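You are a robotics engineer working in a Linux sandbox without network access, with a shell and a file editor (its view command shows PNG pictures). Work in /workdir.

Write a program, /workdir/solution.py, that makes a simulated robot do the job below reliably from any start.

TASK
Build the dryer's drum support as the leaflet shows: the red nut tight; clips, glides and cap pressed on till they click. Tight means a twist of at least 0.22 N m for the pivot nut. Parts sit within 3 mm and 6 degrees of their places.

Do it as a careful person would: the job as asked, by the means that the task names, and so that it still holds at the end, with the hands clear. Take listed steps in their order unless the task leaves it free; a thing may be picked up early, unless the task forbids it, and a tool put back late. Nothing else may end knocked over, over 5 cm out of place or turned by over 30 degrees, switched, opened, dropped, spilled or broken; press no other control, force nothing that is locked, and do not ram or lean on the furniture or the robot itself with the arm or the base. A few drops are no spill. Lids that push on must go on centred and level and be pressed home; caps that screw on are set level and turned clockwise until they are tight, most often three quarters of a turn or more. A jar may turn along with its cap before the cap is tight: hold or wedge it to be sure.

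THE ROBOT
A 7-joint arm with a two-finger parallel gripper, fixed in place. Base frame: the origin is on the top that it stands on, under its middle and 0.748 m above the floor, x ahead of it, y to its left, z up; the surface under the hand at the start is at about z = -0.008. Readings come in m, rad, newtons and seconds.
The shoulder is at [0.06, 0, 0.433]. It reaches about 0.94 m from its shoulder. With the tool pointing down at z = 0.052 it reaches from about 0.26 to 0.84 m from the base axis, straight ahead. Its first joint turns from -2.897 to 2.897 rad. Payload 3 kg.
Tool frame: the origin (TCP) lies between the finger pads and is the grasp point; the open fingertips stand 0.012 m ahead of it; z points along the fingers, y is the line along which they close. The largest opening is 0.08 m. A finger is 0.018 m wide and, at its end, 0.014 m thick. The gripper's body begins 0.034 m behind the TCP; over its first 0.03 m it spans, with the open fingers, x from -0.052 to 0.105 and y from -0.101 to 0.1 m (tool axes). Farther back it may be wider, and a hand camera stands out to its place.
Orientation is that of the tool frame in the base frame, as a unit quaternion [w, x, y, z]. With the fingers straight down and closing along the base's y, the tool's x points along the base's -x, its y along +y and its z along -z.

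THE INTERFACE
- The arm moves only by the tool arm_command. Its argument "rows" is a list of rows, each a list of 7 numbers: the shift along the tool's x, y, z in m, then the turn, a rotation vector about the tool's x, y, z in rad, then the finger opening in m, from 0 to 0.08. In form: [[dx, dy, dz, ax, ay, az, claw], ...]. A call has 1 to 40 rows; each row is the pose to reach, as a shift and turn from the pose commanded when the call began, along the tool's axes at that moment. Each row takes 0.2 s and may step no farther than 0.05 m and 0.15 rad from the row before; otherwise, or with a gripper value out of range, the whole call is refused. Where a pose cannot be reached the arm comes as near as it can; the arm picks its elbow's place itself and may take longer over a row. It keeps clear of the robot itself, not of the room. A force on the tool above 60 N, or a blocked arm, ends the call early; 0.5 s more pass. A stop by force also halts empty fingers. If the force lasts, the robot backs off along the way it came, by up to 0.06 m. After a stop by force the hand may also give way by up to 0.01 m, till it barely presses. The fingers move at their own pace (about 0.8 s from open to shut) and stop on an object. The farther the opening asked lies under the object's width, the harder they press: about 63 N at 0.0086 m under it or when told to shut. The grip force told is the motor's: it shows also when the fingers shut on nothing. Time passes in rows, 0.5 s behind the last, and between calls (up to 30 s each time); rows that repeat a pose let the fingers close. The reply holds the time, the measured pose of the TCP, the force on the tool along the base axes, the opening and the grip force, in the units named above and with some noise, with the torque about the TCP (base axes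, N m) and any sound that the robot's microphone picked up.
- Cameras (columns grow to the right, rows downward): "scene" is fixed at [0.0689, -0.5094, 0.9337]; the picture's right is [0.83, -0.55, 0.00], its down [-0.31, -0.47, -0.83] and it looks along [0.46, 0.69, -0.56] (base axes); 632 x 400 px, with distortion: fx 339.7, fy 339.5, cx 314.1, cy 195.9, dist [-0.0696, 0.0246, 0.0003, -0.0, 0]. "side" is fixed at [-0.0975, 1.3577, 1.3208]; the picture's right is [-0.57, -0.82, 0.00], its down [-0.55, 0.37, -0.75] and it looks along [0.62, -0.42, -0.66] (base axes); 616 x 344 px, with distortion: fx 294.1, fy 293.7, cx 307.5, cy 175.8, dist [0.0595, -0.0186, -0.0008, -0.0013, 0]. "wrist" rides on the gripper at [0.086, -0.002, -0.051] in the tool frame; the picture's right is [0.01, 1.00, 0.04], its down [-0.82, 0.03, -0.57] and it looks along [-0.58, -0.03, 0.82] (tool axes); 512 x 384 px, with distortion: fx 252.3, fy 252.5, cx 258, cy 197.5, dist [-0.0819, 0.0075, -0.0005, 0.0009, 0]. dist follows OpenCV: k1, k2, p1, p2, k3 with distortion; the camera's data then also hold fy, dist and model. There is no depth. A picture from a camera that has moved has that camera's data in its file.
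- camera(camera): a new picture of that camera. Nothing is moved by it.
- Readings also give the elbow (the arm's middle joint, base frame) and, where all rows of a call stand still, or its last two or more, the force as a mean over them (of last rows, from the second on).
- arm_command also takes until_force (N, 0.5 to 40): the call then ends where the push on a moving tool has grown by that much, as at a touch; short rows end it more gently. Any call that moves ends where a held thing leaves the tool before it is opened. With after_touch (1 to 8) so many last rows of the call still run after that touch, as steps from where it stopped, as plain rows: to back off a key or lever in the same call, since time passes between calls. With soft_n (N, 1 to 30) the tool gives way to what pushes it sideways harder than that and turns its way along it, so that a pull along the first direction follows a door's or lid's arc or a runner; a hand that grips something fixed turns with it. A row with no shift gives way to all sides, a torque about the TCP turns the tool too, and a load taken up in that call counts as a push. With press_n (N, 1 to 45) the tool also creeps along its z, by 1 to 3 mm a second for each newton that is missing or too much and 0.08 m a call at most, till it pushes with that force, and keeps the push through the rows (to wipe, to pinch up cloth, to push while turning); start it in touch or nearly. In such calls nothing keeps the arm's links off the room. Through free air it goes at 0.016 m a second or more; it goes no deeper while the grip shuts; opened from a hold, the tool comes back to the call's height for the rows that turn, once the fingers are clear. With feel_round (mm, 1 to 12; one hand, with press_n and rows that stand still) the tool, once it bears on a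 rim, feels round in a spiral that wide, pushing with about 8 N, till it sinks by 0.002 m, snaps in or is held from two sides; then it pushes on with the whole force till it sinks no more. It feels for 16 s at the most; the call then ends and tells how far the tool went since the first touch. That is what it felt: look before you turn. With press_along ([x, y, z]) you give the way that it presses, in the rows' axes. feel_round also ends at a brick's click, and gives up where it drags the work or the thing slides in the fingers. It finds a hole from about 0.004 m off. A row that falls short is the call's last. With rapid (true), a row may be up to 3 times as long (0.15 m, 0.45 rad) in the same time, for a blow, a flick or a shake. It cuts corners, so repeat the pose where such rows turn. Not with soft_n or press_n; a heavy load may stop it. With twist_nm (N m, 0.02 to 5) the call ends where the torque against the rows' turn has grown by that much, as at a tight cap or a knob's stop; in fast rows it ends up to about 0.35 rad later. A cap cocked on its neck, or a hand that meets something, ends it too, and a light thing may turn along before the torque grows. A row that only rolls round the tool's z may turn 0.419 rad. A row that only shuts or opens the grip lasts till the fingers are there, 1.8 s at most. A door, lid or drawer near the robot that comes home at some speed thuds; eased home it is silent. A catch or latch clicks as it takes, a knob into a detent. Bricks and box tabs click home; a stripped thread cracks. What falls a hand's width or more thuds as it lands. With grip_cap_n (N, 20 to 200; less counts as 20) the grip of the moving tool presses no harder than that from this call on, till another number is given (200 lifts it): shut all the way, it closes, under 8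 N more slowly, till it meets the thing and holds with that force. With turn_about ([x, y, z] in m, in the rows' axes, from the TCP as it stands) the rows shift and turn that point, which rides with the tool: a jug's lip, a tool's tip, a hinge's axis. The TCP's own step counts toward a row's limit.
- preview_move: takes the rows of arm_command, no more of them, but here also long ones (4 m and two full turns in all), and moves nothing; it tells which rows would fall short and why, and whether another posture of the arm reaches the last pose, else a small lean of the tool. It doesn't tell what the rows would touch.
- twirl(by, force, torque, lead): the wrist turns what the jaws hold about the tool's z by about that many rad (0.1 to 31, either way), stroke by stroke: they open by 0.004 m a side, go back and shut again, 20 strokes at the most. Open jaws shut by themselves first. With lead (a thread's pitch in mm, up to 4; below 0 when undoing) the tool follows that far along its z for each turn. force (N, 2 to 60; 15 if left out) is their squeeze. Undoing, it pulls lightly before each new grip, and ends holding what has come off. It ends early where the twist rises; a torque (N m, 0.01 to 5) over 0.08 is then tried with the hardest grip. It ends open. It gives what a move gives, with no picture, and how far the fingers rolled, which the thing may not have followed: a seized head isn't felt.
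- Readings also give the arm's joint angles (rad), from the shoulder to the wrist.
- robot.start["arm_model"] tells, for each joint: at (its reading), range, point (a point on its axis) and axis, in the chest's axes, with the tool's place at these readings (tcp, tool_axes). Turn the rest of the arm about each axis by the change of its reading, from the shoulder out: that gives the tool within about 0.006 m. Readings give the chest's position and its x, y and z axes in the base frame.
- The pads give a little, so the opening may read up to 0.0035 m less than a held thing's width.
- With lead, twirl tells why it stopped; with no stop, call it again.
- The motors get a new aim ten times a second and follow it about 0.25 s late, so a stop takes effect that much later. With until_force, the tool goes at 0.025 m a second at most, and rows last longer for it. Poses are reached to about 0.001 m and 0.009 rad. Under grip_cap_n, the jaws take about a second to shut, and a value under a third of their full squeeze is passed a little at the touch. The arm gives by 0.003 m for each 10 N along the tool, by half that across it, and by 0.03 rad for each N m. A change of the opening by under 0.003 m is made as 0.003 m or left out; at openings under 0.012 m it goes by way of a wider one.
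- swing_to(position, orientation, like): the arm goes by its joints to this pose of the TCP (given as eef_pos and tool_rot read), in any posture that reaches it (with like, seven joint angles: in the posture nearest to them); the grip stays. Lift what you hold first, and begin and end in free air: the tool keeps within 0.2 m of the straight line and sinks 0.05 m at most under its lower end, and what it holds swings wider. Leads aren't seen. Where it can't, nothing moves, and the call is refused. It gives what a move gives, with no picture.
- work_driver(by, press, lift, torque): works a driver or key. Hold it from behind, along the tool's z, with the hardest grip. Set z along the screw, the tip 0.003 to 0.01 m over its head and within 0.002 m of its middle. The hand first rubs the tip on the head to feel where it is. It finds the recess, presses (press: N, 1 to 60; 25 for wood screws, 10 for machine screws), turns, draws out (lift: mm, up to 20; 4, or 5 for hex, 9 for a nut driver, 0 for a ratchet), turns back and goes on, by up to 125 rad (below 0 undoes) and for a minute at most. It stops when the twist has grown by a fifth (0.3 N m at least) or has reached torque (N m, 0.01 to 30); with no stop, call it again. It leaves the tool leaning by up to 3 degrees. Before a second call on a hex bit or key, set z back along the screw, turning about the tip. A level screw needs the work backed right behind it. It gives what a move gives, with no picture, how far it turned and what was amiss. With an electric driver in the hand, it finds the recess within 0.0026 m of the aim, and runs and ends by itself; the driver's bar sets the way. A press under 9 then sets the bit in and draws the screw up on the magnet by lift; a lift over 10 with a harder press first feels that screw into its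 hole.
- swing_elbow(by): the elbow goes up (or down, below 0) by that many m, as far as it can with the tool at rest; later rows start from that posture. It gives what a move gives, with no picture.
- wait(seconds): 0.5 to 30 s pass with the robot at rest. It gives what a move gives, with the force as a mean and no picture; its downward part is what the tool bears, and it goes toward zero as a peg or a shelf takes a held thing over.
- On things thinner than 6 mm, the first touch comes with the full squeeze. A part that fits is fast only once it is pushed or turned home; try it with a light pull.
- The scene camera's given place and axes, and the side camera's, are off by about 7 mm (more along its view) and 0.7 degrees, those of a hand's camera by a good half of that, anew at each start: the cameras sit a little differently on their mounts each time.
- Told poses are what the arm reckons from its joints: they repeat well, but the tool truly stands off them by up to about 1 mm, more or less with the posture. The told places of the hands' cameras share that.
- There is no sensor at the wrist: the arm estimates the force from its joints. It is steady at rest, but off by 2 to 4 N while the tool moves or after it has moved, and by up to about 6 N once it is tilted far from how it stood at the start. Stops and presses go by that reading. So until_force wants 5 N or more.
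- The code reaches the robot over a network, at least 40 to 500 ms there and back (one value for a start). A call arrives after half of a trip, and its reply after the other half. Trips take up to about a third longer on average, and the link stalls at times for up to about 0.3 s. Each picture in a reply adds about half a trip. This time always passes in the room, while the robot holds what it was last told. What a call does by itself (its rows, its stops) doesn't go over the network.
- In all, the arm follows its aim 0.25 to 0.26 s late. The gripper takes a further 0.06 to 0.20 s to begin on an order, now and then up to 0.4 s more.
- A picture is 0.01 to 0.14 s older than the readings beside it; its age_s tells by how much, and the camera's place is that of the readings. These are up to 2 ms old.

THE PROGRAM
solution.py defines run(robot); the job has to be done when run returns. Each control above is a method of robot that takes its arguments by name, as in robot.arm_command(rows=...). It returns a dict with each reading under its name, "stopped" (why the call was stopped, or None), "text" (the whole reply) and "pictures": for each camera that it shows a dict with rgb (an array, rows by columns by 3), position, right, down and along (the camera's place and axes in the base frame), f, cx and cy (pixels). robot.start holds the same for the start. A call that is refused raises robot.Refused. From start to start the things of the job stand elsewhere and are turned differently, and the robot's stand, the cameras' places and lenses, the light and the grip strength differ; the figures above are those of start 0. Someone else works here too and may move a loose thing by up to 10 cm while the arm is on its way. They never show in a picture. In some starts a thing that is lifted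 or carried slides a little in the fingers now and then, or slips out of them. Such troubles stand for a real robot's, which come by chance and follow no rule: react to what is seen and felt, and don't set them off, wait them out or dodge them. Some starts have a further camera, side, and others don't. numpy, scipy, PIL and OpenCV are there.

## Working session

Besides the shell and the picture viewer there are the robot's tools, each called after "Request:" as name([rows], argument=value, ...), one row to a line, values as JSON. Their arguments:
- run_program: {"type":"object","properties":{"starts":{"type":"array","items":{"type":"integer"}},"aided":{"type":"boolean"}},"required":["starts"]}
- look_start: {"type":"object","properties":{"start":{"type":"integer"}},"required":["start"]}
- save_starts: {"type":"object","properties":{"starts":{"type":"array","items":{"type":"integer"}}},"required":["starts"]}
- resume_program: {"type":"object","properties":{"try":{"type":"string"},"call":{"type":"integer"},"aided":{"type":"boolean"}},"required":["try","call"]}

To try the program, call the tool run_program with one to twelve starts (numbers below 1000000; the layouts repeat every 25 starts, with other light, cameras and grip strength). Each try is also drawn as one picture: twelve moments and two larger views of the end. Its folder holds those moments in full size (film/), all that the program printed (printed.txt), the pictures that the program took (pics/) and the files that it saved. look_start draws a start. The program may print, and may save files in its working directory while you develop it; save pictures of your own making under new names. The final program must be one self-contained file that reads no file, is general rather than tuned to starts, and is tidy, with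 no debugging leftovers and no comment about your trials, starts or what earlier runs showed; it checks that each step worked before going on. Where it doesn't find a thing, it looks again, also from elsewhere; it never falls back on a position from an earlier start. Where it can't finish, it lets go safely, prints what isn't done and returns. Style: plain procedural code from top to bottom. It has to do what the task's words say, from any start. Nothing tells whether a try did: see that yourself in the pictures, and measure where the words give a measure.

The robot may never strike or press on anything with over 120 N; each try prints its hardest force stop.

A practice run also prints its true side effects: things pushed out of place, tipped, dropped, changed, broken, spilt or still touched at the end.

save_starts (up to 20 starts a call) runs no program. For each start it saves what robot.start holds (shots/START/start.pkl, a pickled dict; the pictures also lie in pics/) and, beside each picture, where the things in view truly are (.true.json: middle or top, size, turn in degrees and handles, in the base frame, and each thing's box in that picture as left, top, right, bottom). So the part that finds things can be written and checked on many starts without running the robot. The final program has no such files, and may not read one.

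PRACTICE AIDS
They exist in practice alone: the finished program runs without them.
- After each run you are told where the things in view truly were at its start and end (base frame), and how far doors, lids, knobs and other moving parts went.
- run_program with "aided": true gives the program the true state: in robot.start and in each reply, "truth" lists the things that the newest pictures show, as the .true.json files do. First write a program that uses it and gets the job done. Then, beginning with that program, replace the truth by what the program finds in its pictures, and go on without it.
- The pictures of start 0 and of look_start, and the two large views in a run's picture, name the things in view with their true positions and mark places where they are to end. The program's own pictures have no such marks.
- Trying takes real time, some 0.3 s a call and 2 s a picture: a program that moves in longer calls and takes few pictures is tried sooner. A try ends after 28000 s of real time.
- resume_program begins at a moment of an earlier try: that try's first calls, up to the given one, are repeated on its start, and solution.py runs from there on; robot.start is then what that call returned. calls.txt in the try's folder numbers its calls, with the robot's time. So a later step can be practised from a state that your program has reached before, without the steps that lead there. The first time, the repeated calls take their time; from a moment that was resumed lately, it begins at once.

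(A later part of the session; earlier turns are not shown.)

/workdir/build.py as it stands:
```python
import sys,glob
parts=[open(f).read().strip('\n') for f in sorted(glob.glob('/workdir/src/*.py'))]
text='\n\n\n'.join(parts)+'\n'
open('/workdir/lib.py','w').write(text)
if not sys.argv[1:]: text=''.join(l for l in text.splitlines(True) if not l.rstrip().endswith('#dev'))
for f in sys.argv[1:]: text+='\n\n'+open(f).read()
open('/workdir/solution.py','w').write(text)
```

Request:
run_program(starts=[63019,269,238,252,261])

```text
start 63019: the program ran to its end; ended at 809 s after 339 calls; force stops 1, the hardest at 72 N; side effects: none; picture: runs/040_start63019/film.png
truly, at the start (base frame, m): drum support bracket middle [0.432, -0.027, 0.043], turned -145.0 degrees; idler arm middle [0.538, -0.135, 0.028], turned 81.0 degrees; idler pulley middle [0.369, -0.266, 0.02], turned 161.0 degrees; brass spacer middle [0.836, -0.01, 0.005], turned -31.0 degrees; drum roller middle [0.646, -0.069, 0.024], turned 145.0 degrees; fiber washer middle [0.706, 0.131, 0.018], turned 7.0 degrees; brass spacer middle [0.742, 0.06, 0.015], turned -167.0 degrees; drum roller middle [0.564, 0.164, 0.024], turned -15.0 degrees; fiber washer middle [0.667, 0.184, 0.018], turned 47.0 degrees; pivot nut middle [0.292, -0.184, 0.017], turned 64.0 degrees; axle cap middle [0.133, -0.143, 0.017], turned 130.0 degrees; triangle clip middle [0.262, -0.319, 0.014], turned -89.0 degrees; drum glide middle [0.229, -0.115, 0.018], turned -50.0 degrees; triangle clip middle [0.231, -0.226, 0.014], turned 14.0 degrees; drum glide middle [0.197, -0.032, 0.008], turned -129.0 degrees; green work board middle [0.46, -0.056, 0.008], turned -149.0 degrees
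truly, at the end (base frame, m): drum support bracket middle [0.433, -0.028, 0.043], turned -145.0 degrees; idler arm middle [0.408, 0.004, 0.042], turned -145.0 degrees; idler pulley middle [0.371, -0.022, 0.041], turned 167.0 degrees; drum roller middle [0.532, 0.007, 0.048], turned 136.0 degrees; fiber washer middle [0.532, 0.006, 0.064], turned -33.0 degrees; drum roller middle [0.368, -0.109, 0.048], turned -83.0 degrees; fiber washer middle [0.367, -0.109, 0.064], turned 22.0 degrees; pivot nut middle [0.445, 0.03, 0.038], turned 131.0 degrees; axle cap middle [0.371, -0.022, 0.059], turned -165.0 degrees; triangle clip middle [0.369, -0.107, 0.071], turned -25.0 degrees; drum glide middle [0.482, -0.051, 0.031], turned -144.0 degrees; triangle clip middle [0.529, 0.006, 0.071], turned 95.0 degrees; drum glide middle [0.439, -0.082, 0.031], turned -145.0 degrees; green work board middle [0.461, -0.056, 0.008], turned -149.0 degrees; drum support leaflet middle [0.589, -0.359, 0.132], turned -146.0 degrees
Twists 0.18 0.43 0.49
Sank 2.6
The nut bore a twist of 0.37 N m.
The drum support is built.

start 269: the program ran to its end; ended at 790 s after 356 calls; force stops 0; side effects: none; picture: runs/040_start269/film.png
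truly, at the start (base frame, m): drum support bracket middle [0.432, -0.027, 0.043], turned -145.0 degrees; idler arm middle [0.538, -0.135, 0.028], turned 81.0 degrees; idler pulley middle [0.369, -0.266, 0.02], turned 161.0 degrees; brass spacer middle [0.836, -0.009, 0.005], turned -31.0 degrees; drum roller middle [0.646, -0.069, 0.024], turned 145.0 degrees; fiber washer middle [0.706, 0.132, 0.018], turned 7.0 degrees; brass spacer middle [0.742, 0.06, 0.015], turned -167.0 degrees; drum roller middle [0.564, 0.164, 0.024], turned -15.0 degrees; fiber washer middle [0.667, 0.184, 0.018], turned 47.0 degrees; pivot nut middle [0.292, -0.184, 0.017], turned 64.0 degrees; axle cap middle [0.133, -0.143, 0.017], turned 130.0 degrees; triangle clip middle [0.262, -0.318, 0.014], turned -89.0 degrees; drum glide middle [0.229, -0.115, 0.018], turned -50.0 degrees; triangle clip middle [0.231, -0.226, 0.014], turned 14.0 degrees; drum glide middle [0.197, -0.032, 0.008], turned -128.0 degrees; drum support leaflet middle [0.59, -0.359, 0.132], turned -146.0 degrees
truly, at the end (base frame, m): drum support bracket middle [0.433, -0.027, 0.043], turned -145.0 degrees; idler arm middle [0.408, 0.005, 0.042], turned -145.0 degrees; idler pulley middle [0.37, -0.021, 0.041], turned -165.0 degrees; drum roller middle [0.533, 0.007, 0.048], turned 135.0 degrees; fiber washer middle [0.532, 0.007, 0.064], turned 27.0 degrees; brass spacer middle [0.533, 0.007, 0.028], turned 163.0 degrees; drum roller middle [0.367, -0.108, 0.048], turned -71.0 degrees; fiber washer middle [0.367, -0.108, 0.064], turned -23.0 degrees; pivot nut middle [0.446, 0.031, 0.038], turned 149.0 degrees; axle cap middle [0.37, -0.021, 0.059], turned -136.0 degrees; triangle clip middle [0.368,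 -0.105, 0.071], turned -25.0 degrees; drum glide middle [0.482, -0.051, 0.031], turned -146.0 degrees; triangle clip middle [0.529, 0.007, 0.071], turned 94.0 degrees; drum glide middle [0.438, -0.082, 0.031], turned -146.0 degrees; green work board middle [0.461, -0.055, 0.008], turned -149.0 degrees; drum support leaflet middle [0.59, -0.359, 0.132], turned -146.0 degrees
Twists 0.38 0.47 0.46
Sank 1.8
The nut bore a twist of 0.44 N m.
The drum support is built.

start 238: the program ran to its end; ended at 682 s after 323 calls; force stops 0; side effects: none; picture: runs/040_start238/film.png
truly, at the start (base frame, m): drum support bracket middle [0.544, 0.293, 0.037], turned 88.0 degrees; idler arm middle [0.588, 0.063, 0.024], turned 168.0 degrees; idler pulley middle [0.444, 0.058, 0.014], turned -93.0 degrees; brass spacer middle [0.76, 0.103, 0.009], turned -175.0 degrees; drum roller middle [0.693, 0.113, 0.018], turned -70.0 degrees; fiber washer middle [0.79, 0.19, 0.012], turned -19.0 degrees; brass spacer middle [0.823, 0.078, 0.009], turned 14.0 degrees; drum roller middle [0.724, 0.279, 0.018], turned 178.0 degrees; fiber washer middle [0.798, 0.258, 0.012], turned 166.0 degrees; pivot nut middle [0.437, 0.294, 0.012], turned 47.0 degrees; axle cap middle [0.257, 0.363, 0.002], turned 153.0 degrees; triangle clip middle [0.219, 0.124, 0.008], turned -49.0 degrees; drum glide middle [0.201, 0.335, 0.009], turned 146.0 degrees; triangle clip middle [0.176, 0.073, 0.008], turned -135.0 degrees; drum glide middle [0.166, 0.226, 0.012], turned 119.0 degrees; green work board middle [0.48, 0.178, 0.002], turned 177.0 degrees
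truly, at the end (base frame, m): drum support bracket middle [0.546, 0.294, 0.037], turned 87.0 degrees; idler arm middle [0.59, 0.295, 0.036], turned 87.0 degrees; idler pulley middle [0.593, 0.344, 0.034], turned -81.0 degrees; brass spacer middle [0.511, 0.189, 0.023], turned 149.0 degrees; drum roller middle [0.52, 0.402, 0.042], turned -26.0 degrees; fiber washer middle [0.521, 0.403, 0.058], turned 54.0 degrees; drum roller middle [0.51, 0.189, 0.045], turned 175.0 degrees; fiber washer middle [0.51, 0.189, 0.062], turned 148.0 degrees; pivot nut middle [0.587, 0.246, 0.033], turned 8.0 degrees; axle cap middle [0.593, 0.344, 0.054], turned 121.0 degrees; triangle clip middle [0.508, 0.189, 0.068], turned 87.0 degrees; drum glide middle [0.494, 0.268, 0.025], turned -93.0 degrees; triangle clip middle [0.522, 0.406, 0.065], turned -33.0 degrees; drum glide middle [0.497, 0.325, 0.024], turned -92.0 degrees; green work board middle [0.481, 0.178, 0.002], turned 177.0 degrees
Twists 0.11 0.13 0.11 0.05 0.31 0.57
Sank 0.1
The nut bore a twist of 0.31 N m.
The drum support is built.

start 252: the program ran to its end; ended at 673 s after 323 calls; force stops 0; side effects: none; picture: runs/040_start252/film.png
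truly, at the start (base frame, m): drum support bracket middle [0.424, 0.238, 0.037], turned -125.0 degrees; idler arm middle [0.596, 0.186, 0.021], turned 56.0 degrees; idler pulley middle [0.515, 0.022, 0.007], turned 43.0 degrees; brass spacer middle [0.587, 0.4, 0.006], turned -127.0 degrees; drum roller middle [0.649, 0.305, 0.016], turned 119.0 degrees; fiber washer middle [0.608, 0.469, 0.01], turned 81.0 degrees; brass spacer middle [0.708, 0.47, -0.003], turned 108.0 degrees; drum roller middle [0.458, 0.5, 0.011], turned -116.0 degrees; fiber washer middle [0.556, 0.513, 0.01], turned -128.0 degrees; pivot nut middle [0.303, 0.025, 0.009], turned -8.0 degrees; axle cap middle [0.183, 0.094, -0.001], turned -132.0 degrees; triangle clip middle [0.209, -0.071, -0.005], turned 59.0 degrees; drum glide middle [0.252, 0.039, 0.009], turned 104.0 degrees; triangle clip middle [0.364, -0.173, -0.005], turned 13.0 degrees; drum glide middle [0.193, 0.161, 0.0], turned -105.0 degrees; green work board middle [0.462, 0.211, -0.001], turned -125.0 degrees
truly, at the end (base frame, m): drum support bracket middle [0.424, 0.239, 0.037], turned -125.0 degrees; idler arm middle [0.386, 0.261, 0.035], turned -125.0 degrees; idler pulley middle [0.358, 0.222, 0.034], turned 111.0 degrees; drum roller middle [0.512, 0.309, 0.042], turned 145.0 degrees; fiber washer middle [0.512, 0.31, 0.06], turned 122.0 degrees; drum roller middle [0.387, 0.132, 0.042], turned -152.0 degrees; fiber washer middle [0.387, 0.133, 0.06], turned 167.0 degrees; pivot nut middle [0.416, 0.302, 0.032], turned -55.0 degrees; axle cap middle [0.358, 0.221, 0.054], turned -110.0 degrees; triangle clip middle [0.512, 0.312, 0.066], turned -5.0 degrees; drum glide middle [0.483, 0.233, 0.024], turned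 55.0 degrees; triangle clip middle [0.384, 0.131, 0.066], turned 115.0 degrees; drum glide middle [0.45, 0.185, 0.024], turned -125.0 degrees; green work board middle [0.463, 0.212, -0.001], turned -125.0 degrees
Twists 0.59 0.64
Sank 2.0
The nut bore a twist of 0.41 N m.
The drum support is built.

start 261: the program ran to its end; ended at 841 s after 328 calls; force stops 0; side effects: none; picture: runs/040_start261/film.png
truly, at the start (base frame, m): drum support bracket middle [0.539, 0.03, 0.034], turned -19.0 degrees; idler arm middle [0.538, 0.19, 0.02], turned 171.0 degrees; idler pulley middle [0.666, 0.145, 0.012], turned 19.0 degrees; brass spacer middle [0.301, 0.136, 0.007], turned 148.0 degrees; drum roller middle [0.366, 0.253, 0.015], turned 152.0 degrees; fiber washer middle [0.226, 0.121, 0.01], turned 164.0 degrees; brass spacer middle [0.306, 0.266, 0.007], turned -158.0 degrees; drum roller middle [0.296, -0.024, 0.012], turned 131.0 degrees; fiber washer middle [0.213, 0.056, 0.01], turned 151.0 degrees; pivot nut middle [0.754, 0.015, 0.009], turned -104.0 degrees; axle cap middle [0.716, -0.147, 0.0], turned -7.0 degrees; triangle clip middle [0.851, -0.016, 0.006], turned 38.0 degrees; drum glide middle [0.853, -0.075, 0.01], turned -102.0 degrees; triangle clip middle [0.787, 0.091, 0.006], turned -38.0 degrees; drum glide middle [0.783, -0.171, 0.0], turned -98.0 degrees
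truly, at the end (base frame, m): drum support bracket middle [0.54, 0.03, 0.034], turned -19.0 degrees; idler arm middle [0.53, -0.007, 0.033], turned -19.0 degrees; idler pulley middle [0.571, -0.022, 0.032], turned 12.0 degrees; brass spacer middle [0.457, 0.088, 0.02], turned 122.0 degrees; drum roller middle [0.641, 0.024, 0.039], turned 87.0 degrees; fiber washer middle [0.458, 0.088, 0.055], turned 163.0 degrees; brass spacer middle [0.641, 0.024, 0.02], turned 123.0 degrees; drum roller middle [0.457, 0.088, 0.039], turned 66.0 degrees; fiber washer middle [0.641, 0.023, 0.055], turned 115.0 degrees; pivot nut middle [0.487, 0.007, 0.03], turned 6.0 degrees; axle cap middle [0.571, -0.022, 0.05], turned 4.0 degrees; triangle clip middle [0.638, 0.023, 0.061], turned 101.0 degrees; drum glide middle [0.579, 0.065, 0.023], turned 161.0 degrees; triangle clip middle [0.458, 0.09, 0.061], turned -19.0 degrees; drum glide middle [0.53, 0.082, 0.023], turned -20.0 degrees; green work board middle [0.539, 0.082, 0.0], turned -14.0 degrees
Setback: the fingers did not close well on the nut.
Twists 0.03 0.02 0.23 0.46 0.79
Sank 0.1
The nut bore a twist of 0.49 N m.
The drum support is built.
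```

```bash
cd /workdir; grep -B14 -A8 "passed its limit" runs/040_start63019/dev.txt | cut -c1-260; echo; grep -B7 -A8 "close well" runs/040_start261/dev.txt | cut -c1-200
```

```text
# 318 arm_c 20 [-0.6, 0.9, -0.2] 0.0184 16.8 
# 319 arm_c 200 [0.4, -0.6, -0.8] 0.0176 59.4 
   hand@322 -0.4 0.7 -0.8 | 0.1 0.1 0.1 m0.75
   bracket@322 -0.0 -0.2 -0.1 | 0.1 0.0 -0.1 m0.90
   base@322 -0.2 -0.4 0.0 | 0.0 -0.0 -0.0 m0.76
# 324 arm_c 7 [-0.6, -1.3, 0.7] 0.0176 59.7 stopped in row 5: TOUCH
   off -0.2 0.3 1.6 | -0.0 -0.0 -0.2
# 325 arm_c 25 [-7.1, -0.6, 26.2] 0.0176 59.6 
# 326 arm_c 2 [-1.0, -0.9, 3.8] 0.0176 58.9 
# 327 arm_c [-0.2, -0.1, -0.1] 0.0308 0.2 
   bracket@329 0.2 -0.3 -0.3 | -0.1 0.1 0.0 m0.93
   base@329 -0.0 0.1 0.0 | -0.0 -0.0 0.0 m0.62
   after@329 0.0 -0.1 2.4 | 0.1 0.2 -0.0 m0.93
# 330 arm_c [-0.5, -1.5, -0.8] 0.0 49.2 
# 333 arm_c 12 [0.4, -0.9, 0.7] 0.0 0.0 heard: snap | stops so far: 1, the hardest at 72 N | stopped in row 3: the force on the tool passed its limit at 72 N (the readings are from after the stop); the commanded pose is now the measured one
# 334 arm_c 25 [-4.6, -0.5, 23.5] 0.0 0.1 stops so far: 1, the hardest at 72 N
# 335 arm_c 2 [0.0, -0.7, 1.1] 0.0 0.1 stops so far: 1, the hardest at 72 N
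# 336 arm_c [-1.1, -0.4, -0.5] 0.0 0.1 stops so far: 1, the hardest at 72 N
   bracket@337 0.1 0.2 0.1 | 0.0 -0.1 0.0 m0.81
   base@337 0.0 0.3 0.0 | 0.0 0.0 -0.1 m0.88
   after@337 0.1 0.0 0.9 | -0.1 0.2 -0.0 m0.84
The drum support is built.

   close@232 2 [754.  16.   9.] [0. 0. 1.] 0.97 0.83
   plan 0 0 0 [ 0. -0.  6.] room 15 0.0 0.0
# 233 arm_c [0.0, 0.0, 0.0] 0.0435 0.0 
   pre@235 -0.4 -0.2 0.2 | 0.0 -0.0 0.1 m0.97
   at -0.1 -0.0 -0.1 | -0.1 -0.0 -0.3
# 237 arm_c 20 [-0.3, -0.3, -0.1] 0.0 16.8 
# 238 arm_c [-0.4, -0.4, 0.1] 0.0439 0.1 
Setback: the fingers did not close well on the nut.
   gone ['nut'] missing ['nut'] @ 242
   close@244 2 [831. -26.   9.] [0. 0. 1.] 0.93 0.78
   plan -5 0 0 [ 1. -0.  6.] room 15 0.1 0.1
   pre@246 -0.3 -0.1 0.4 | -0.0 -0.1 0.0 m0.96
   at 0.3 -0.1 -0.4 | 0.2 0.0 0.1
# 248 arm_c 20 [-0.8, 0.8, -1.8] 0.0272 17.8 
# 249 arm_c 200 [0.9, -0.3, -1.9] 0.0264 59.3 
   hand@253 -0.4 0.4 0.5 | -0.3 -0.1 0.0 m0.79
```

```bash
cd /workdir && python3 - <<'E'
import pickle,glob,numpy as np
st,log=pickle.load(open('runs/040_start63019/log.pkl','rb'))
for n in range(323,337):
    name,k,r=log[n-1]
    if 'eef_pos' in r: print(n,name[:3],{a:b for a,b in k.items() if a in('press_n','until_force')},len(k.get('rows',[])),r['time_s'],r['eef_pos'],r['wrist_force'],r.get('heard'))
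print()
# all fingertip presses
for f in sorted(glob.glob('runs/0[2-4]?_*/log.pkl')):
    st,log=pickle.load(open(f,'rb'))
    for n,(name,k,r) in enumerate(log):
        if k.get('press_n')==12 or (not isinstance(r,str) and 'passed its limit' in r['text']):
            p=log[n-1][2]; q=log[n+1][2]
            if 'eef_pos' in p and 'eef_pos' in q: print(f[5:-8],n+1,k.get('press_n'),'gap',r['finger_gap'],'before:',bool(p['stopped']),p['wrist_force'][2],p.get('heard'),'| dz',round((r['eef_pos'][2]-p['eef_pos'][2])*1e3,1),r['wrist_force'][2],r.get('heard'),bool(r['stopped']),'| next',round((q['eef_pos'][2]-p['eef_pos'][2])*1e3,1),q.get('heard'))
E
```

```text
323 arm {} 4 783.5 [0.3701, -0.0221, 0.0822] [1.1, -0.6, 0.4] None
324 arm {'until_force': 7} 5 785.4 [0.3706, -0.0222, 0.0703] [-0.6, -1.3, 0.7] None
325 arm {'press_n': 25} 8 787.7 [0.3708, -0.0223, 0.0701] [-7.1, -0.6, 26.2] None
326 arm {'press_n': 2} 5 789.4 [0.3706, -0.022, 0.0703] [-1.0, -0.9, 3.8] None
327 arm {} 2 790.9 [0.3707, -0.0221, 0.0692] [-0.2, -0.1, -0.1] None
328 arm {} 3 792.2 [0.3702, -0.0218, 0.1256] [-0.5, -1.5, -0.9] None
330 arm {} 1 794.0 [0.3703, -0.0218, 0.1256] [-0.5, -1.5, -0.8] None
331 swi {} 0 796.1 [0.3704, -0.0214, 0.136] [0.0, -0.5, 1.5] None
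332 arm {'until_force': 7} 6 799.0 [0.3697, -0.0214, 0.0809] [-0.4, -0.8, 0.7] None
333 arm {'press_n': 12} 5 800.3 [0.3707, -0.0215, 0.0796] [0.4, -0.9, 0.7] snap
334 arm {'press_n': 25} 8 802.6 [0.3708, -0.0215, 0.0794] [-4.6, -0.5, 23.5] None
335 arm {'press_n': 2} 5 804.2 [0.3707, -0.0215, 0.0796] [0.0, -0.7, 1.1] None
336 arm {} 3 805.5 [0.3696, -0.0212, 0.1355] [-1.1, -0.4, -0.5] None

024_start164 286 25 gap 0.0149 before: True 0.1 None | dz -1.4 1.3 snap True | next -1.4 None
030_start29020 52 12 gap 0.0 before: False 2.5 None | dz -0.2 11.9 None False | next -0.4 None
030_start29020 81 12 gap 0.0 before: True 0.2 None | dz -1.1 12.7 None False | next -1.6 None
037_start235 48 12 gap 0.0 before: True -0.8 None | dz -0.4 13.0 None False | next -0.3 None
037_start235 78 12 gap 0.0 before: True 0.8 None | dz -0.2 11.1 None False | next -0.5 None
037_start235 255 12 gap 0.0143 before: False 0.0 None | dz 0.0 12.1 None False | next -0.1 None
037_start236 48 12 gap 0.0 before: True 0.5 None | dz -0.1 12.3 None False | next -0.3 None
037_start236 224 12 gap 0.0146 before: True 1.3 None | dz -0.2 11.1 None False | next -0.4 None
037_start236 324 12 gap 0.0 before: True 1.9 None | dz -0.1 11.8 None False | next -0.3 None
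037_start237 219 12 gap 0.016 before: False 1.2 None | dz -0.1 12.7 None False | next -0.4 None
037_start237 249 12 gap 0.016 before: False -0.2 None | dz -3.0 11.8 None False | next -3.3 None
037_start242 245 12 gap 0.0132 before: False -0.7 None | dz -0.4 11.5 None False | next -0.4 None
037_start248 200 12 gap 0.0151 before: True 0.8 None | dz -1.5 8.3 snap False | next -1.6 None
037_start248 229 12 gap 0.0151 before: True 0.7 None | dz -0.2 13.3 None False | next -0.3 None
037_start264 254 12 gap 0.0137 before: False 2.8 None | dz -3.4 12.1 None False | next -3.8 None
037_start264 404 12 gap 0.0 before: True -0.3 None | dz -0.1 13.5 None False | next -0.3 None
037_start51020 194 12 gap 0.0143 before: True 0.4 None | dz 0.1 12.2 None False | next -0.1 None
037_start51020 226 12 gap 0.0143 before: False -1.0 None | dz -2.6 9.8 None False | next -2.8 None
039_start227 49 12 gap 0.0 before: True 0.1 None | dz -0.3 13.0 None False | next -0.4 None
039_start227 81 12 gap 0.0 before: True 0.1 None | dz -0.2 10.4 None False | next -0.3 None
039_start227 228 12 gap 0.0145 before: True 1.0 None | dz -0.4 10.9 None False | next -0.5 None
039_start230 52 12 gap 0.0 before: True 3.0 None | dz -0.2 11.8 None False | next -0.4 None
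039_start269 110 12 gap 0.0 before: True 1.7 None | dz -0.3 11.9 None False | next -0.6 None
039_start269 247 12 gap 0.0136 before: True 2.7 None | dz -0.1 11.9 None False | next -0.3 None
039_start63019 48 12 gap 0.0 before: True 2.0 None | dz -0.2 11.9 None False | next -0.4 None
039_start63019 114 12 gap 0.0 before: False -0.4 None | dz -2.4 11.3 None False | next -2.6 None
039_start63019 366 12 gap 0.0 before: True 0.2 snap | dz -0.2 13.1 None False | next -0.3 None
040_start238 316 12 gap 0.0 before: True -0.8 None | dz -1.8 12.6 None False | next -2.1 None
040_start252 49 12 gap 0.0 before: True 2.8 None | dz -0.1 11.4 None False | next -0.2 None
040_start261 321 12 gap 0.0 before: True 1.2 None | dz -0.1 9.8 None False | next -0.5 None
040_start269 47 12 gap 0.0 before: True 0.5 None | dz -0.3 14.4 None False | next -1.5 snap
040_start269 94 12 gap 0.0 before: True 6.9 None | dz -0.4 12.6 None False | next -0.7 None
040_start269 233 12 gap 0.0136 before: True 1.3 None | dz -0.2 11.6 None False | next -0.4 None
040_start63019 48 12 gap 0.0 before: True 1.9 None | dz -0.2 12.1 None False | next -0.5 None
040_start63019 333 12 gap 0.0 before: False 0.7 None | dz -1.3 0.7 snap True | next -1.5 None
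```

```bash
cd /workdir && python3 build.py && cp solution.py dev/solution_041.py && awk 'length>120{print FILENAME": "FNR": "length}' solution.py; grep -nE "#dev|pickle|truth|open\(|keep\(|tell\(" solution.py; python3 -c "import solution"
```

```text
(no output)
```

Request:
run_program(starts=[67011,68023,69012,70007,71024,72004,73019])

```text
start 67011: the program ran to its end; ended at 786 s after 354 calls; force stops 0; side effects: none; picture: runs/041_start67011/film.png
truly, at the start (base frame, m): drum support bracket middle [0.539, 0.03, 0.034], turned -19.0 degrees; idler arm middle [0.538, 0.19, 0.02], turned 171.0 degrees; idler pulley middle [0.666, 0.145, 0.012], turned 19.0 degrees; brass spacer middle [0.301, 0.136, 0.007], turned 148.0 degrees; drum roller middle [0.366, 0.253, 0.015], turned 152.0 degrees; fiber washer middle [0.226, 0.121, 0.01], turned 164.0 degrees; brass spacer middle [0.306, 0.266, 0.007], turned -158.0 degrees; drum roller middle [0.296, -0.024, 0.012], turned 131.0 degrees; fiber washer middle [0.213, 0.056, 0.01], turned 151.0 degrees; pivot nut middle [0.754, 0.015, 0.009], turned -104.0 degrees; axle cap middle [0.716, -0.147, 0.0], turned -7.0 degrees; triangle clip middle [0.851, -0.016, 0.006], turned 38.0 degrees; drum glide middle [0.853, -0.075, 0.01], turned -102.0 degrees; triangle clip middle [0.787, 0.091, 0.006], turned -38.0 degrees; drum glide middle [0.783, -0.171, 0.0], turned -98.0 degrees; green work board middle [0.538, 0.082, 0.0], turned -14.0 degrees
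truly, at the end (base frame, m): drum support bracket middle [0.539, 0.03, 0.034], turned -19.0 degrees; idler arm middle [0.53, -0.007, 0.033], turned -19.0 degrees; idler pulley middle [0.572, -0.021, 0.032], turned -16.0 degrees; drum roller middle [0.641, 0.023, 0.039], turned 87.0 degrees; fiber washer middle [0.457, 0.088, 0.055], turned 158.0 degrees; drum roller middle [0.457, 0.088, 0.039], turned 17.0 degrees; fiber washer middle [0.64, 0.024, 0.055], turned 114.0 degrees; pivot nut middle [0.487, 0.007, 0.03], turned -38.0 degrees; axle cap middle [0.571, -0.021, 0.05], turned -25.0 degrees; triangle clip middle [0.641, 0.026, 0.061], turned -19.0 degrees; drum glide middle [0.579, 0.065, 0.023], turned 161.0 degrees; triangle clip middle [0.458, 0.09, 0.061], turned -20.0 degrees; drum glide middle [0.53, 0.082, 0.023], turned 161.0 degrees; green work board middle [0.539, 0.082, 0.0], turned -14.0 degrees; drum support leaflet middle [0.725, 0.356, 0.125], turned -22.0 degrees
Setback: a swing was stopped: the held thing left the tool; the commanded pose is now the measured one.
Setback: the glide has slipped out of the fingers.
The nut bore a twist of 0.39 N m.
The drum support is built.

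start 68023: the program ran to its end; ended at 746 s after 331 calls; force stops 0; side effects: none; picture: runs/041_start68023/film.png
truly, at the start (base frame, m): drum support bracket middle [0.491, 0.148, 0.04], turned -3.0 degrees; idler arm middle [0.485, 0.294, 0.024], turned 149.0 degrees; idler pulley middle [0.612, 0.311, 0.015], turned 14.0 degrees; brass spacer middle [0.223, 0.34, 0.01], turned 174.0 degrees; drum roller middle [0.345, 0.349, 0.019], turned -72.0 degrees; fiber washer middle [0.164, 0.205, 0.012], turned -7.0 degrees; brass spacer middle [0.175, 0.305, 0.01], turned 63.0 degrees; drum roller middle [0.26, 0.137, 0.019], turned -72.0 degrees; fiber washer middle [0.157, 0.14, 0.012], turned -179.0 degrees; pivot nut middle [0.644, 0.007, 0.003], turned 27.0 degrees; axle cap middle [0.783, -0.007, 0.002], turned -172.0 degrees; triangle clip middle [0.772, 0.193, 0.008], turned 25.0 degrees; drum glide middle [0.73, 0.06, 0.013], turned -145.0 degrees; triangle clip middle [0.827, 0.285, 0.008], turned -157.0 degrees; drum glide middle [0.785, 0.06, 0.013], turned 133.0 degrees; green work board middle [0.486, 0.2, 0.002], turned -7.0 degrees
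truly, at the end (base frame, m): drum support bracket middle [0.489, 0.147, 0.04], turned -4.0 degrees; idler arm middle [0.489, 0.103, 0.039], turned -4.0 degrees; idler pulley middle [0.539, 0.1, 0.038], turned 26.0 degrees; brass spacer middle [0.382, 0.185, 0.024], turned 139.0 degrees; drum roller middle [0.382, 0.185, 0.046], turned -75.0 degrees; fiber washer middle [0.382, 0.185, 0.063], turned -9.0 degrees; brass spacer middle [0.6, 0.171, 0.024], turned 78.0 degrees; drum roller middle [0.6, 0.171, 0.046], turned 134.0 degrees; fiber washer middle [0.6, 0.171, 0.063], turned -167.0 degrees; pivot nut middle [0.439, 0.106, 0.035], turned 173.0 degrees; axle cap middle [0.539, 0.099, 0.058], turned -101.0 degrees; triangle clip middle [0.382, 0.188, 0.07], turned -3.0 degrees; drum glide middle [0.463, 0.2, 0.027], turned -4.0 degrees; triangle clip middle [0.6, 0.174, 0.07], turned -4.0 degrees; drum glide middle [0.521, 0.197, 0.027], turned -4.0 degrees; green work board middle [0.487, 0.2, 0.002], turned -7.0 degrees
The nut bore a twist of 0.45 N m.
The drum support is built.

start 69012: the program ran to its end; ended at 812 s after 350 calls; force stops 0; side effects: none; picture: runs/041_start69012/film.png
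truly, at the start (base frame, m): drum support bracket middle [0.392, 0.548, 0.043], turned -73.0 degrees; idler arm middle [0.445, 0.299, 0.029], turned 62.0 degrees; idler pulley middle [0.238, 0.28, 0.019], turned 87.0 degrees; brass spacer middle [0.661, 0.435, 0.014], turned 78.0 degrees; drum roller middle [0.645, 0.34, 0.023], turned 36.0 degrees; fiber washer middle [0.688, 0.513, 0.017], turned -172.0 degrees; brass spacer middle [0.745, 0.432, 0.014], turned 81.0 degrees; drum roller middle [0.577, 0.481, 0.023], turned 171.0 degrees; fiber washer middle [0.666, 0.58, 0.017], turned -163.0 degrees; pivot nut middle [0.181, 0.529, 0.007], turned 46.0 degrees; axle cap middle [0.124, 0.542, 0.006], turned 83.0 degrees; triangle clip middle [0.022, 0.321, 0.002], turned -118.0 degrees; drum glide middle [0.067, 0.373, 0.017], turned 125.0 degrees; triangle clip middle [0.145, 0.309, 0.012], turned -26.0 degrees; drum glide middle [0.03, 0.451, 0.017], turned 107.0 degrees; green work board middle [0.389, 0.406, 0.006], turned -166.0 degrees
truly, at the end (base frame, m): drum support bracket middle [0.394, 0.555, 0.043], turned -73.0 degrees; idler arm middle [0.351, 0.54, 0.042], turned -73.0 degrees; idler pulley middle [0.366, 0.491, 0.043], turned 134.0 degrees; brass spacer middle [0.391, 0.672, 0.021], turned 126.0 degrees; drum roller middle [0.458, 0.457, 0.054], turned 69.0 degrees; fiber washer middle [0.391, 0.674, 0.061], turned -139.0 degrees; brass spacer middle [0.458, 0.456, 0.032], turned 112.0 degrees; drum roller middle [0.392, 0.673, 0.043], turned 172.0 degrees; fiber washer middle [0.457, 0.459, 0.072], turned -10.0 degrees; pivot nut middle [0.336, 0.588, 0.035], turned -32.0 degrees; axle cap middle [0.366, 0.492, 0.064], turned 40.0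 degrees; triangle clip middle [0.457, 0.455, 0.079], turned 165.0 degrees; drum glide middle [0.436, 0.599, 0.028], turned 107.0 degrees; triangle clip middle [0.394, 0.675, 0.068], turned -73.0 degrees; drum glide middle [0.454, 0.542, 0.031], turned 107.0 degrees; green work board middle [0.39, 0.408, 0.006], turned -166.0 degrees
The nut bore a twist of 0.37 N m.
The drum support is built.

start 70007: the program ran to its end; ended at 1026 s after 420 calls; force stops 0; side effects: none; picture: runs/041_start70007/film.png
truly, at the start (base frame, m): drum support bracket middle [0.444, 0.452, 0.037], turned -61.0 degrees; idler arm middle [0.624, 0.192, 0.023], turned -12.0 degrees; idler pulley middle [0.296, 0.216, 0.017], turned 70.0 degrees; brass spacer middle [0.768, 0.271, 0.012], turned 142.0 degrees; drum roller middle [0.68, 0.253, 0.02], turned -136.0 degrees; fiber washer middle [0.769, 0.368, 0.016], turned -26.0 degrees; brass spacer middle [0.739, 0.189, 0.006], turned 177.0 degrees; drum roller middle [0.605, 0.434, 0.02], turned -169.0 degrees; fiber washer middle [0.768, 0.436, 0.016], turned 180.0 degrees; pivot nut middle [0.297, 0.356, 0.014], turned 179.0 degrees; axle cap middle [0.226, 0.512, 0.004], turned 154.0 degrees; triangle clip middle [0.07, 0.37, 0.001], turned -176.0 degrees; drum glide middle [0.193, 0.355, 0.015], turned 5.0 degrees; triangle clip middle [0.159, 0.314, 0.011], turned 174.0 degrees; drum glide middle [0.197, 0.643, 0.005], turned -40.0 degrees
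truly, at the end (base frame, m): drum support bracket middle [0.445, 0.453, 0.037], turned -60.0 degrees; idler arm middle [0.412, 0.431, 0.037], turned -60.0 degrees; idler pulley middle [0.434, 0.393, 0.037], turned 85.0 degrees; brass spacer middle [0.42, 0.551, 0.021], turned -174.0 degrees; drum roller middle [0.517, 0.382, 0.044], turned -108.0 degrees; fiber washer middle [0.42, 0.551, 0.056], turned 65.0 degrees; brass spacer middle [0.517, 0.383, 0.025], turned 145.0 degrees; drum roller middle [0.421, 0.55, 0.041], turned -174.0 degrees; fiber washer middle [0.518, 0.383, 0.059], turned 26.0 degrees; pivot nut middle [0.39, 0.469, 0.033], turned 82.0 degrees; axle cap middle [0.435, 0.394, 0.055], turned 98.0 degrees; triangle clip middle [0.517, 0.38, 0.066], turned 180.0 degrees; drum glide middle [0.472, 0.498, 0.025], turned 120.0 degrees; triangle clip middle [0.42, 0.548, 0.062], turned 180.0 degrees; drum glide middle [0.498, 0.453, 0.026], turned -60.0 degrees; green work board middle [0.449, 0.339, 0.005], turned 180.0 degrees
Setback: the spacer has slipped out of the fingers.
Setback: the spacer has slipped out of the fingers.
Setback: the fingers did not close well on the spacer.
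Setback: a swing was stopped: the held thing left the tool; the commanded pose is now the measured one.
Setback: the roller has slipped out of the fingers.
The nut bore a twist of 0.32 N m.
Setback: a swing was stopped: the held thing left the tool; the commanded pose is now the measured one.
Setback: the cap has slipped out of the fingers.
The drum support is built.

start 71024: the program ran to its end; ended at 720 s after 319 calls; force stops 0; side effects: none; picture: runs/041_start71024/film.png
truly, at the start (base frame, m): drum support bracket middle [0.458, 0.244, 0.037], turned 7.0 degrees; idler arm middle [0.342, 0.401, 0.021], turned 92.0 degrees; idler pulley middle [0.601, 0.414, 0.012], turned -130.0 degrees; brass spacer middle [0.123, 0.369, 0.007], turned -150.0 degrees; drum roller middle [0.435, 0.37, 0.016], turned 22.0 degrees; fiber washer middle [0.154, 0.237, 0.01], turned 175.0 degrees; brass spacer middle [0.18, 0.356, 0.007], turned -76.0 degrees; drum roller middle [0.255, 0.176, 0.016], turned -116.0 degrees; pivot nut middle [0.645, 0.325, 0.009], turned 74.0 degrees; axle cap middle [0.714, 0.147, -0.001], turned -98.0 degrees; triangle clip middle [0.811, 0.342, 0.005], turned 119.0 degrees; drum glide middle [0.758, 0.237, 0.01], turned 134.0 degrees; triangle clip middle [0.689, 0.377, 0.005], turned 99.0 degrees; drum glide middle [0.691, 0.227, 0.01], turned 177.0 degrees; green work board middle [0.467, 0.289, 0.0], turned 3.0 degrees
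truly, at the end (base frame, m): drum support bracket middle [0.458, 0.245, 0.037], turned 7.0 degrees; idler arm middle [0.466, 0.203, 0.035], turned 7.0 degrees; idler pulley middle [0.515, 0.209, 0.034], turned -137.0 degrees; drum roller middle [0.348, 0.263, 0.042], turned 14.0 degrees; fiber washer middle [0.348, 0.263, 0.059], turned -177.0 degrees; brass spacer middle [0.348, 0.263, 0.021], turned -129.0 degrees; drum roller middle [0.561, 0.287, 0.042], turned -156.0 degrees; fiber washer middle [0.561, 0.288, 0.059], turned 15.0 degrees; pivot nut middle [0.417, 0.197, 0.032], turned 156.0 degrees; axle cap middle [0.514, 0.209, 0.054], turned -61.0 degrees; triangle clip middle [0.56, 0.291, 0.066], turned 7.0 degrees; drum glide middle [0.48, 0.299, 0.024], turned 7.0 degrees; triangle clip middle [0.345, 0.261, 0.066], turned 126.0 degrees; drum glide middle [0.423, 0.292, 0.024], turned -173.0 degrees; green work board middle [0.467, 0.29, 0.0], turned 3.0 degrees
The nut bore a twist of 0.38 N m.
The drum support is built.

start 72004: the program ran to its end; ended at 775 s after 343 calls; force stops 0; side effects: none; picture: runs/041_start72004/film.png
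truly, at the start (base frame, m): drum support bracket middle [0.504, 0.066, 0.036], turned -21.0 degrees; idler arm middle [0.451, 0.315, 0.021], turned -20.0 degrees; idler pulley middle [0.745, 0.281, 0.007], turned -10.0 degrees; brass spacer middle [0.241, 0.397, -0.003], turned 79.0 degrees; drum roller middle [0.612, 0.268, 0.016], turned 63.0 degrees; fiber washer middle [0.201, 0.212, 0.01], turned 154.0 degrees; brass spacer middle [0.233, 0.267, 0.007], turned 101.0 degrees; drum roller middle [0.264, 0.136, 0.016], turned 33.0 degrees; fiber washer middle [0.184, 0.147, 0.01], turned 159.0 degrees; pivot nut middle [0.676, 0.158, 0.009], turned -176.0 degrees; axle cap middle [0.661, -0.042, -0.001], turned -46.0 degrees; triangle clip middle [0.757, 0.196, 0.005], turned 50.0 degrees; drum glide middle [0.697, 0.028, 0.01], turned -64.0 degrees; triangle clip middle [0.835, 0.133, 0.005], turned 30.0 degrees; drum glide middle [0.814, 0.032, 0.01], turned -133.0 degrees; green work board middle [0.509, 0.174, -0.001], turned -13.0 degrees
truly, at the end (base frame, m): drum support bracket middle [0.505, 0.065, 0.036], turned -21.0 degrees; idler arm middle [0.493, 0.023, 0.033], turned -21.0 degrees; idler pulley middle [0.54, 0.005, 0.032], turned -105.0 degrees; brass spacer middle [0.621, 0.056, 0.021], turned 58.0 degrees; drum roller middle [0.413, 0.135, 0.044], turned 55.0 degrees; fiber washer middle [0.62, 0.054, 0.06], turned 113.0 degrees; brass spacer middle [0.414, 0.134, 0.022], turned 44.0 degrees; drum roller middle [0.62, 0.054, 0.043], turned -163.0 degrees; fiber washer middle [0.413, 0.133, 0.061], turned -180.0 degrees; pivot nut middle [0.445, 0.041, 0.03], turned -82.0 degrees; axle cap middle [0.54, 0.004, 0.053], turned -69.0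 degrees; triangle clip middle [0.414, 0.136, 0.068], turned -21.0 degrees; drum glide middle [0.497, 0.125, 0.025], turned -21.0 degrees; triangle clip middle [0.621, 0.057, 0.067], turned -21.0 degrees; drum glide middle [0.552, 0.104, 0.025], turned 159.0 degrees; green work board middle [0.51, 0.174, -0.001], turned -13.0 degrees
Setback: the clip has slipped out of the fingers.
The nut bore a twist of 0.41 N m.
The drum support is built.

start 73019: the program ran to its end; ended at 804 s after 375 calls; force stops 1, the hardest at 77 N; side effects: none; picture: runs/041_start73019/film.png
truly, at the start (base frame, m): drum support bracket middle [0.432, -0.027, 0.043], turned -145.0 degrees; idler arm middle [0.538, -0.135, 0.028], turned 81.0 degrees; idler pulley middle [0.369, -0.266, 0.02], turned 161.0 degrees; brass spacer middle [0.836, -0.01, 0.005], turned -31.0 degrees; drum roller middle [0.646, -0.069, 0.024], turned 145.0 degrees; fiber washer middle [0.706, 0.131, 0.018], turned 7.0 degrees; brass spacer middle [0.742, 0.06, 0.015], turned -167.0 degrees; drum roller middle [0.564, 0.164, 0.024], turned -15.0 degrees; fiber washer middle [0.667, 0.184, 0.018], turned 47.0 degrees; pivot nut middle [0.292, -0.184, 0.017], turned 64.0 degrees; axle cap middle [0.133, -0.143, 0.017], turned 130.0 degrees; triangle clip middle [0.262, -0.319, 0.014], turned -89.0 degrees; drum glide middle [0.229, -0.115, 0.018], turned -50.0 degrees; triangle clip middle [0.231, -0.226, 0.014], turned 14.0 degrees; drum glide middle [0.197, -0.032, 0.008], turned -129.0 degrees; green work board middle [0.46, -0.056, 0.008], turned -149.0 degrees
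truly, at the end (base frame, m): drum support bracket middle [0.433, -0.027, 0.043], turned -145.0 degrees; idler arm middle [0.407, 0.004, 0.042], turned -145.0 degrees; idler pulley middle [0.37, -0.022, 0.041], turned 166.0 degrees; brass spacer middle [0.367, -0.108, 0.028], turned 109.0 degrees; drum roller middle [0.532, 0.007, 0.048], turned 142.0 degrees; fiber washer middle [0.532, 0.006, 0.064], turned -33.0 degrees; brass spacer middle [0.532, 0.006, 0.028], turned -131.0 degrees; drum roller middle [0.367, -0.108, 0.048], turned -39.0 degrees; fiber washer middle [0.366, -0.108, 0.064], turned -23.0 degrees; pivot nut middle [0.445, 0.031, 0.038], turned 121.0 degrees; axle cap middle [0.37, -0.022, 0.061], turned -134.0 degrees; triangle clip middle [0.368, -0.105, 0.071], turned -25.0 degrees; drum glide middle [0.482, -0.051, 0.031], turned -145.0 degrees; triangle clip middle [0.533, 0.004, 0.071], turned -146.0 degrees; drum glide middle [0.438, -0.082, 0.031], turned -145.0 degrees; green work board middle [0.461, -0.056, 0.008], turned -149.0 degrees
truly, parts that move: brown carton left bottom flap turns from 90 (shut) to 0 (open) degrees: 0 at the start, 0 to 0 on the way, 0 at the end
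Setback: the roller has slipped out of the fingers.
The nut bore a twist of 0.33 N m.
The drum support is built.
```

```bash
cd /workdir && cmp solution.py dev/solution_041.py && echo same; ls runs | tail -12; ls runs/041_start73019; wc solution.py; cat runs/041_start73019/printed.txt; grep -n -i "force\|stop" runs/041_start73019/calls.txt | head -40
```

```text
same
040_start238
040_start252
040_start261
040_start269
040_start63019
041_start67011
041_start68023
041_start69012
041_start70007
041_start71024
041_start72004
041_start73019
calls.txt
film
film.png
pics
printed.txt
solution.py
 1805 11151 89298 solution.py
Setback: the roller has slipped out of the fingers.
The nut bore a twist of 0.33 N m.
The drum support is built.
```

```bash
cd /workdir && cat x5.py; echo ------; cat x6.py; echo -----; tail -60 runs/041_start73019/calls.txt; ls runs/041_start73019/film
```

```text
from tl import *
import sys
d=rundir(sys.argv[1]); calls=[l.split() for l in open(d+'/calls.txt')]
cams=[int(c[0]) for c in calls if c[-1]=='camera']
F=sorted(glob.glob(d+'/pics/*_wrist.png'),key=lambda f:int(f.split('/')[-1].split('_')[0]))[1:]
def pic(n):
    f=F[cams.index(n)]; p=json.load(open(f[:-3]+'json')); p['rgb']=cv2.imread(f)[...,::-1].copy(); return p
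if __name__=='__main__':
    print(''.join((f' {c[0]}' if int(c[0])%20==0 else '')+c[-1][0] for c in calls if c[0].isdigit()))
------
from x5 import *
ims=[]
for n in map(int,sys.argv[2:]):
    while n not in cams: n-=1
    p=pic(n); print(n,np.round(p['position'],3),np.round(p['along'],2)); im=p['rgb'][::-1,::-1].copy(); cv2.putText(im,str(n),(5,18),0,.6,(255,255,0),2); ims.append(im)
save('a',grid(ims,3))
-----
316 701.7 s wait
317 703.6 s arm_command
318 704.3 s arm_command
319 705.5 s arm_command
320 705.6 s camera
321 708.5 s swing_to
322 708.6 s camera
323 711.8 s swing_to
324 712.1 s camera
325 714.4 s arm_command
326 715.5 s swing_to
327 715.6 s camera
328 718.5 s arm_command
329 720.3 s arm_command
330 722.3 s arm_command
331 723.9 s swing_to
332 725.2 s swing_to
333 725.3 s camera
334 726.9 s arm_command
335 728.2 s arm_command
336 737.0 s arm_command
337 738.1 s arm_command
338 739.4 s arm_command
339 739.4 s camera
340 742.6 s swing_to
341 742.6 s camera
342 745.2 s swing_to
343 747.9 s swing_to
344 748.0 s camera
345 751.0 s swing_to
346 752.8 s swing_to
347 752.9 s camera
348 757.4 s arm_command
349 759.2 s swing_to
350 760.8 s swing_to
351 760.9 s camera
352 763.8 s arm_command
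353 765.6 s arm_command
354 767.6 s arm_command
355 769.8 s swing_to
356 771.7 s swing_to
357 771.8 s camera
358 773.3 s arm_command
359 774.7 s arm_command
360 780.8 s arm_command
361 782.9 s arm_command
362 784.5 s arm_command
363 785.9 s arm_command
364 787.1 s arm_command
365 787.2 s camera
366 788.7 s arm_command
367 790.7 s swing_to
368 793.9 s arm_command
369 795.4 s arm_command
370 797.5 s arm_command
371 799.2 s arm_command
372 800.4 s arm_command
373 800.4 s camera
374 803.4 s swing_to
375 803.5 s camera
00_0s.png
01_27s.png
02_75s.png
03_99s.png
04_129s.png
05_163s.png
06_227s.png
07_285s.png
08_355s.png
09_441s.png
10_720s.png
11_804s.png
```

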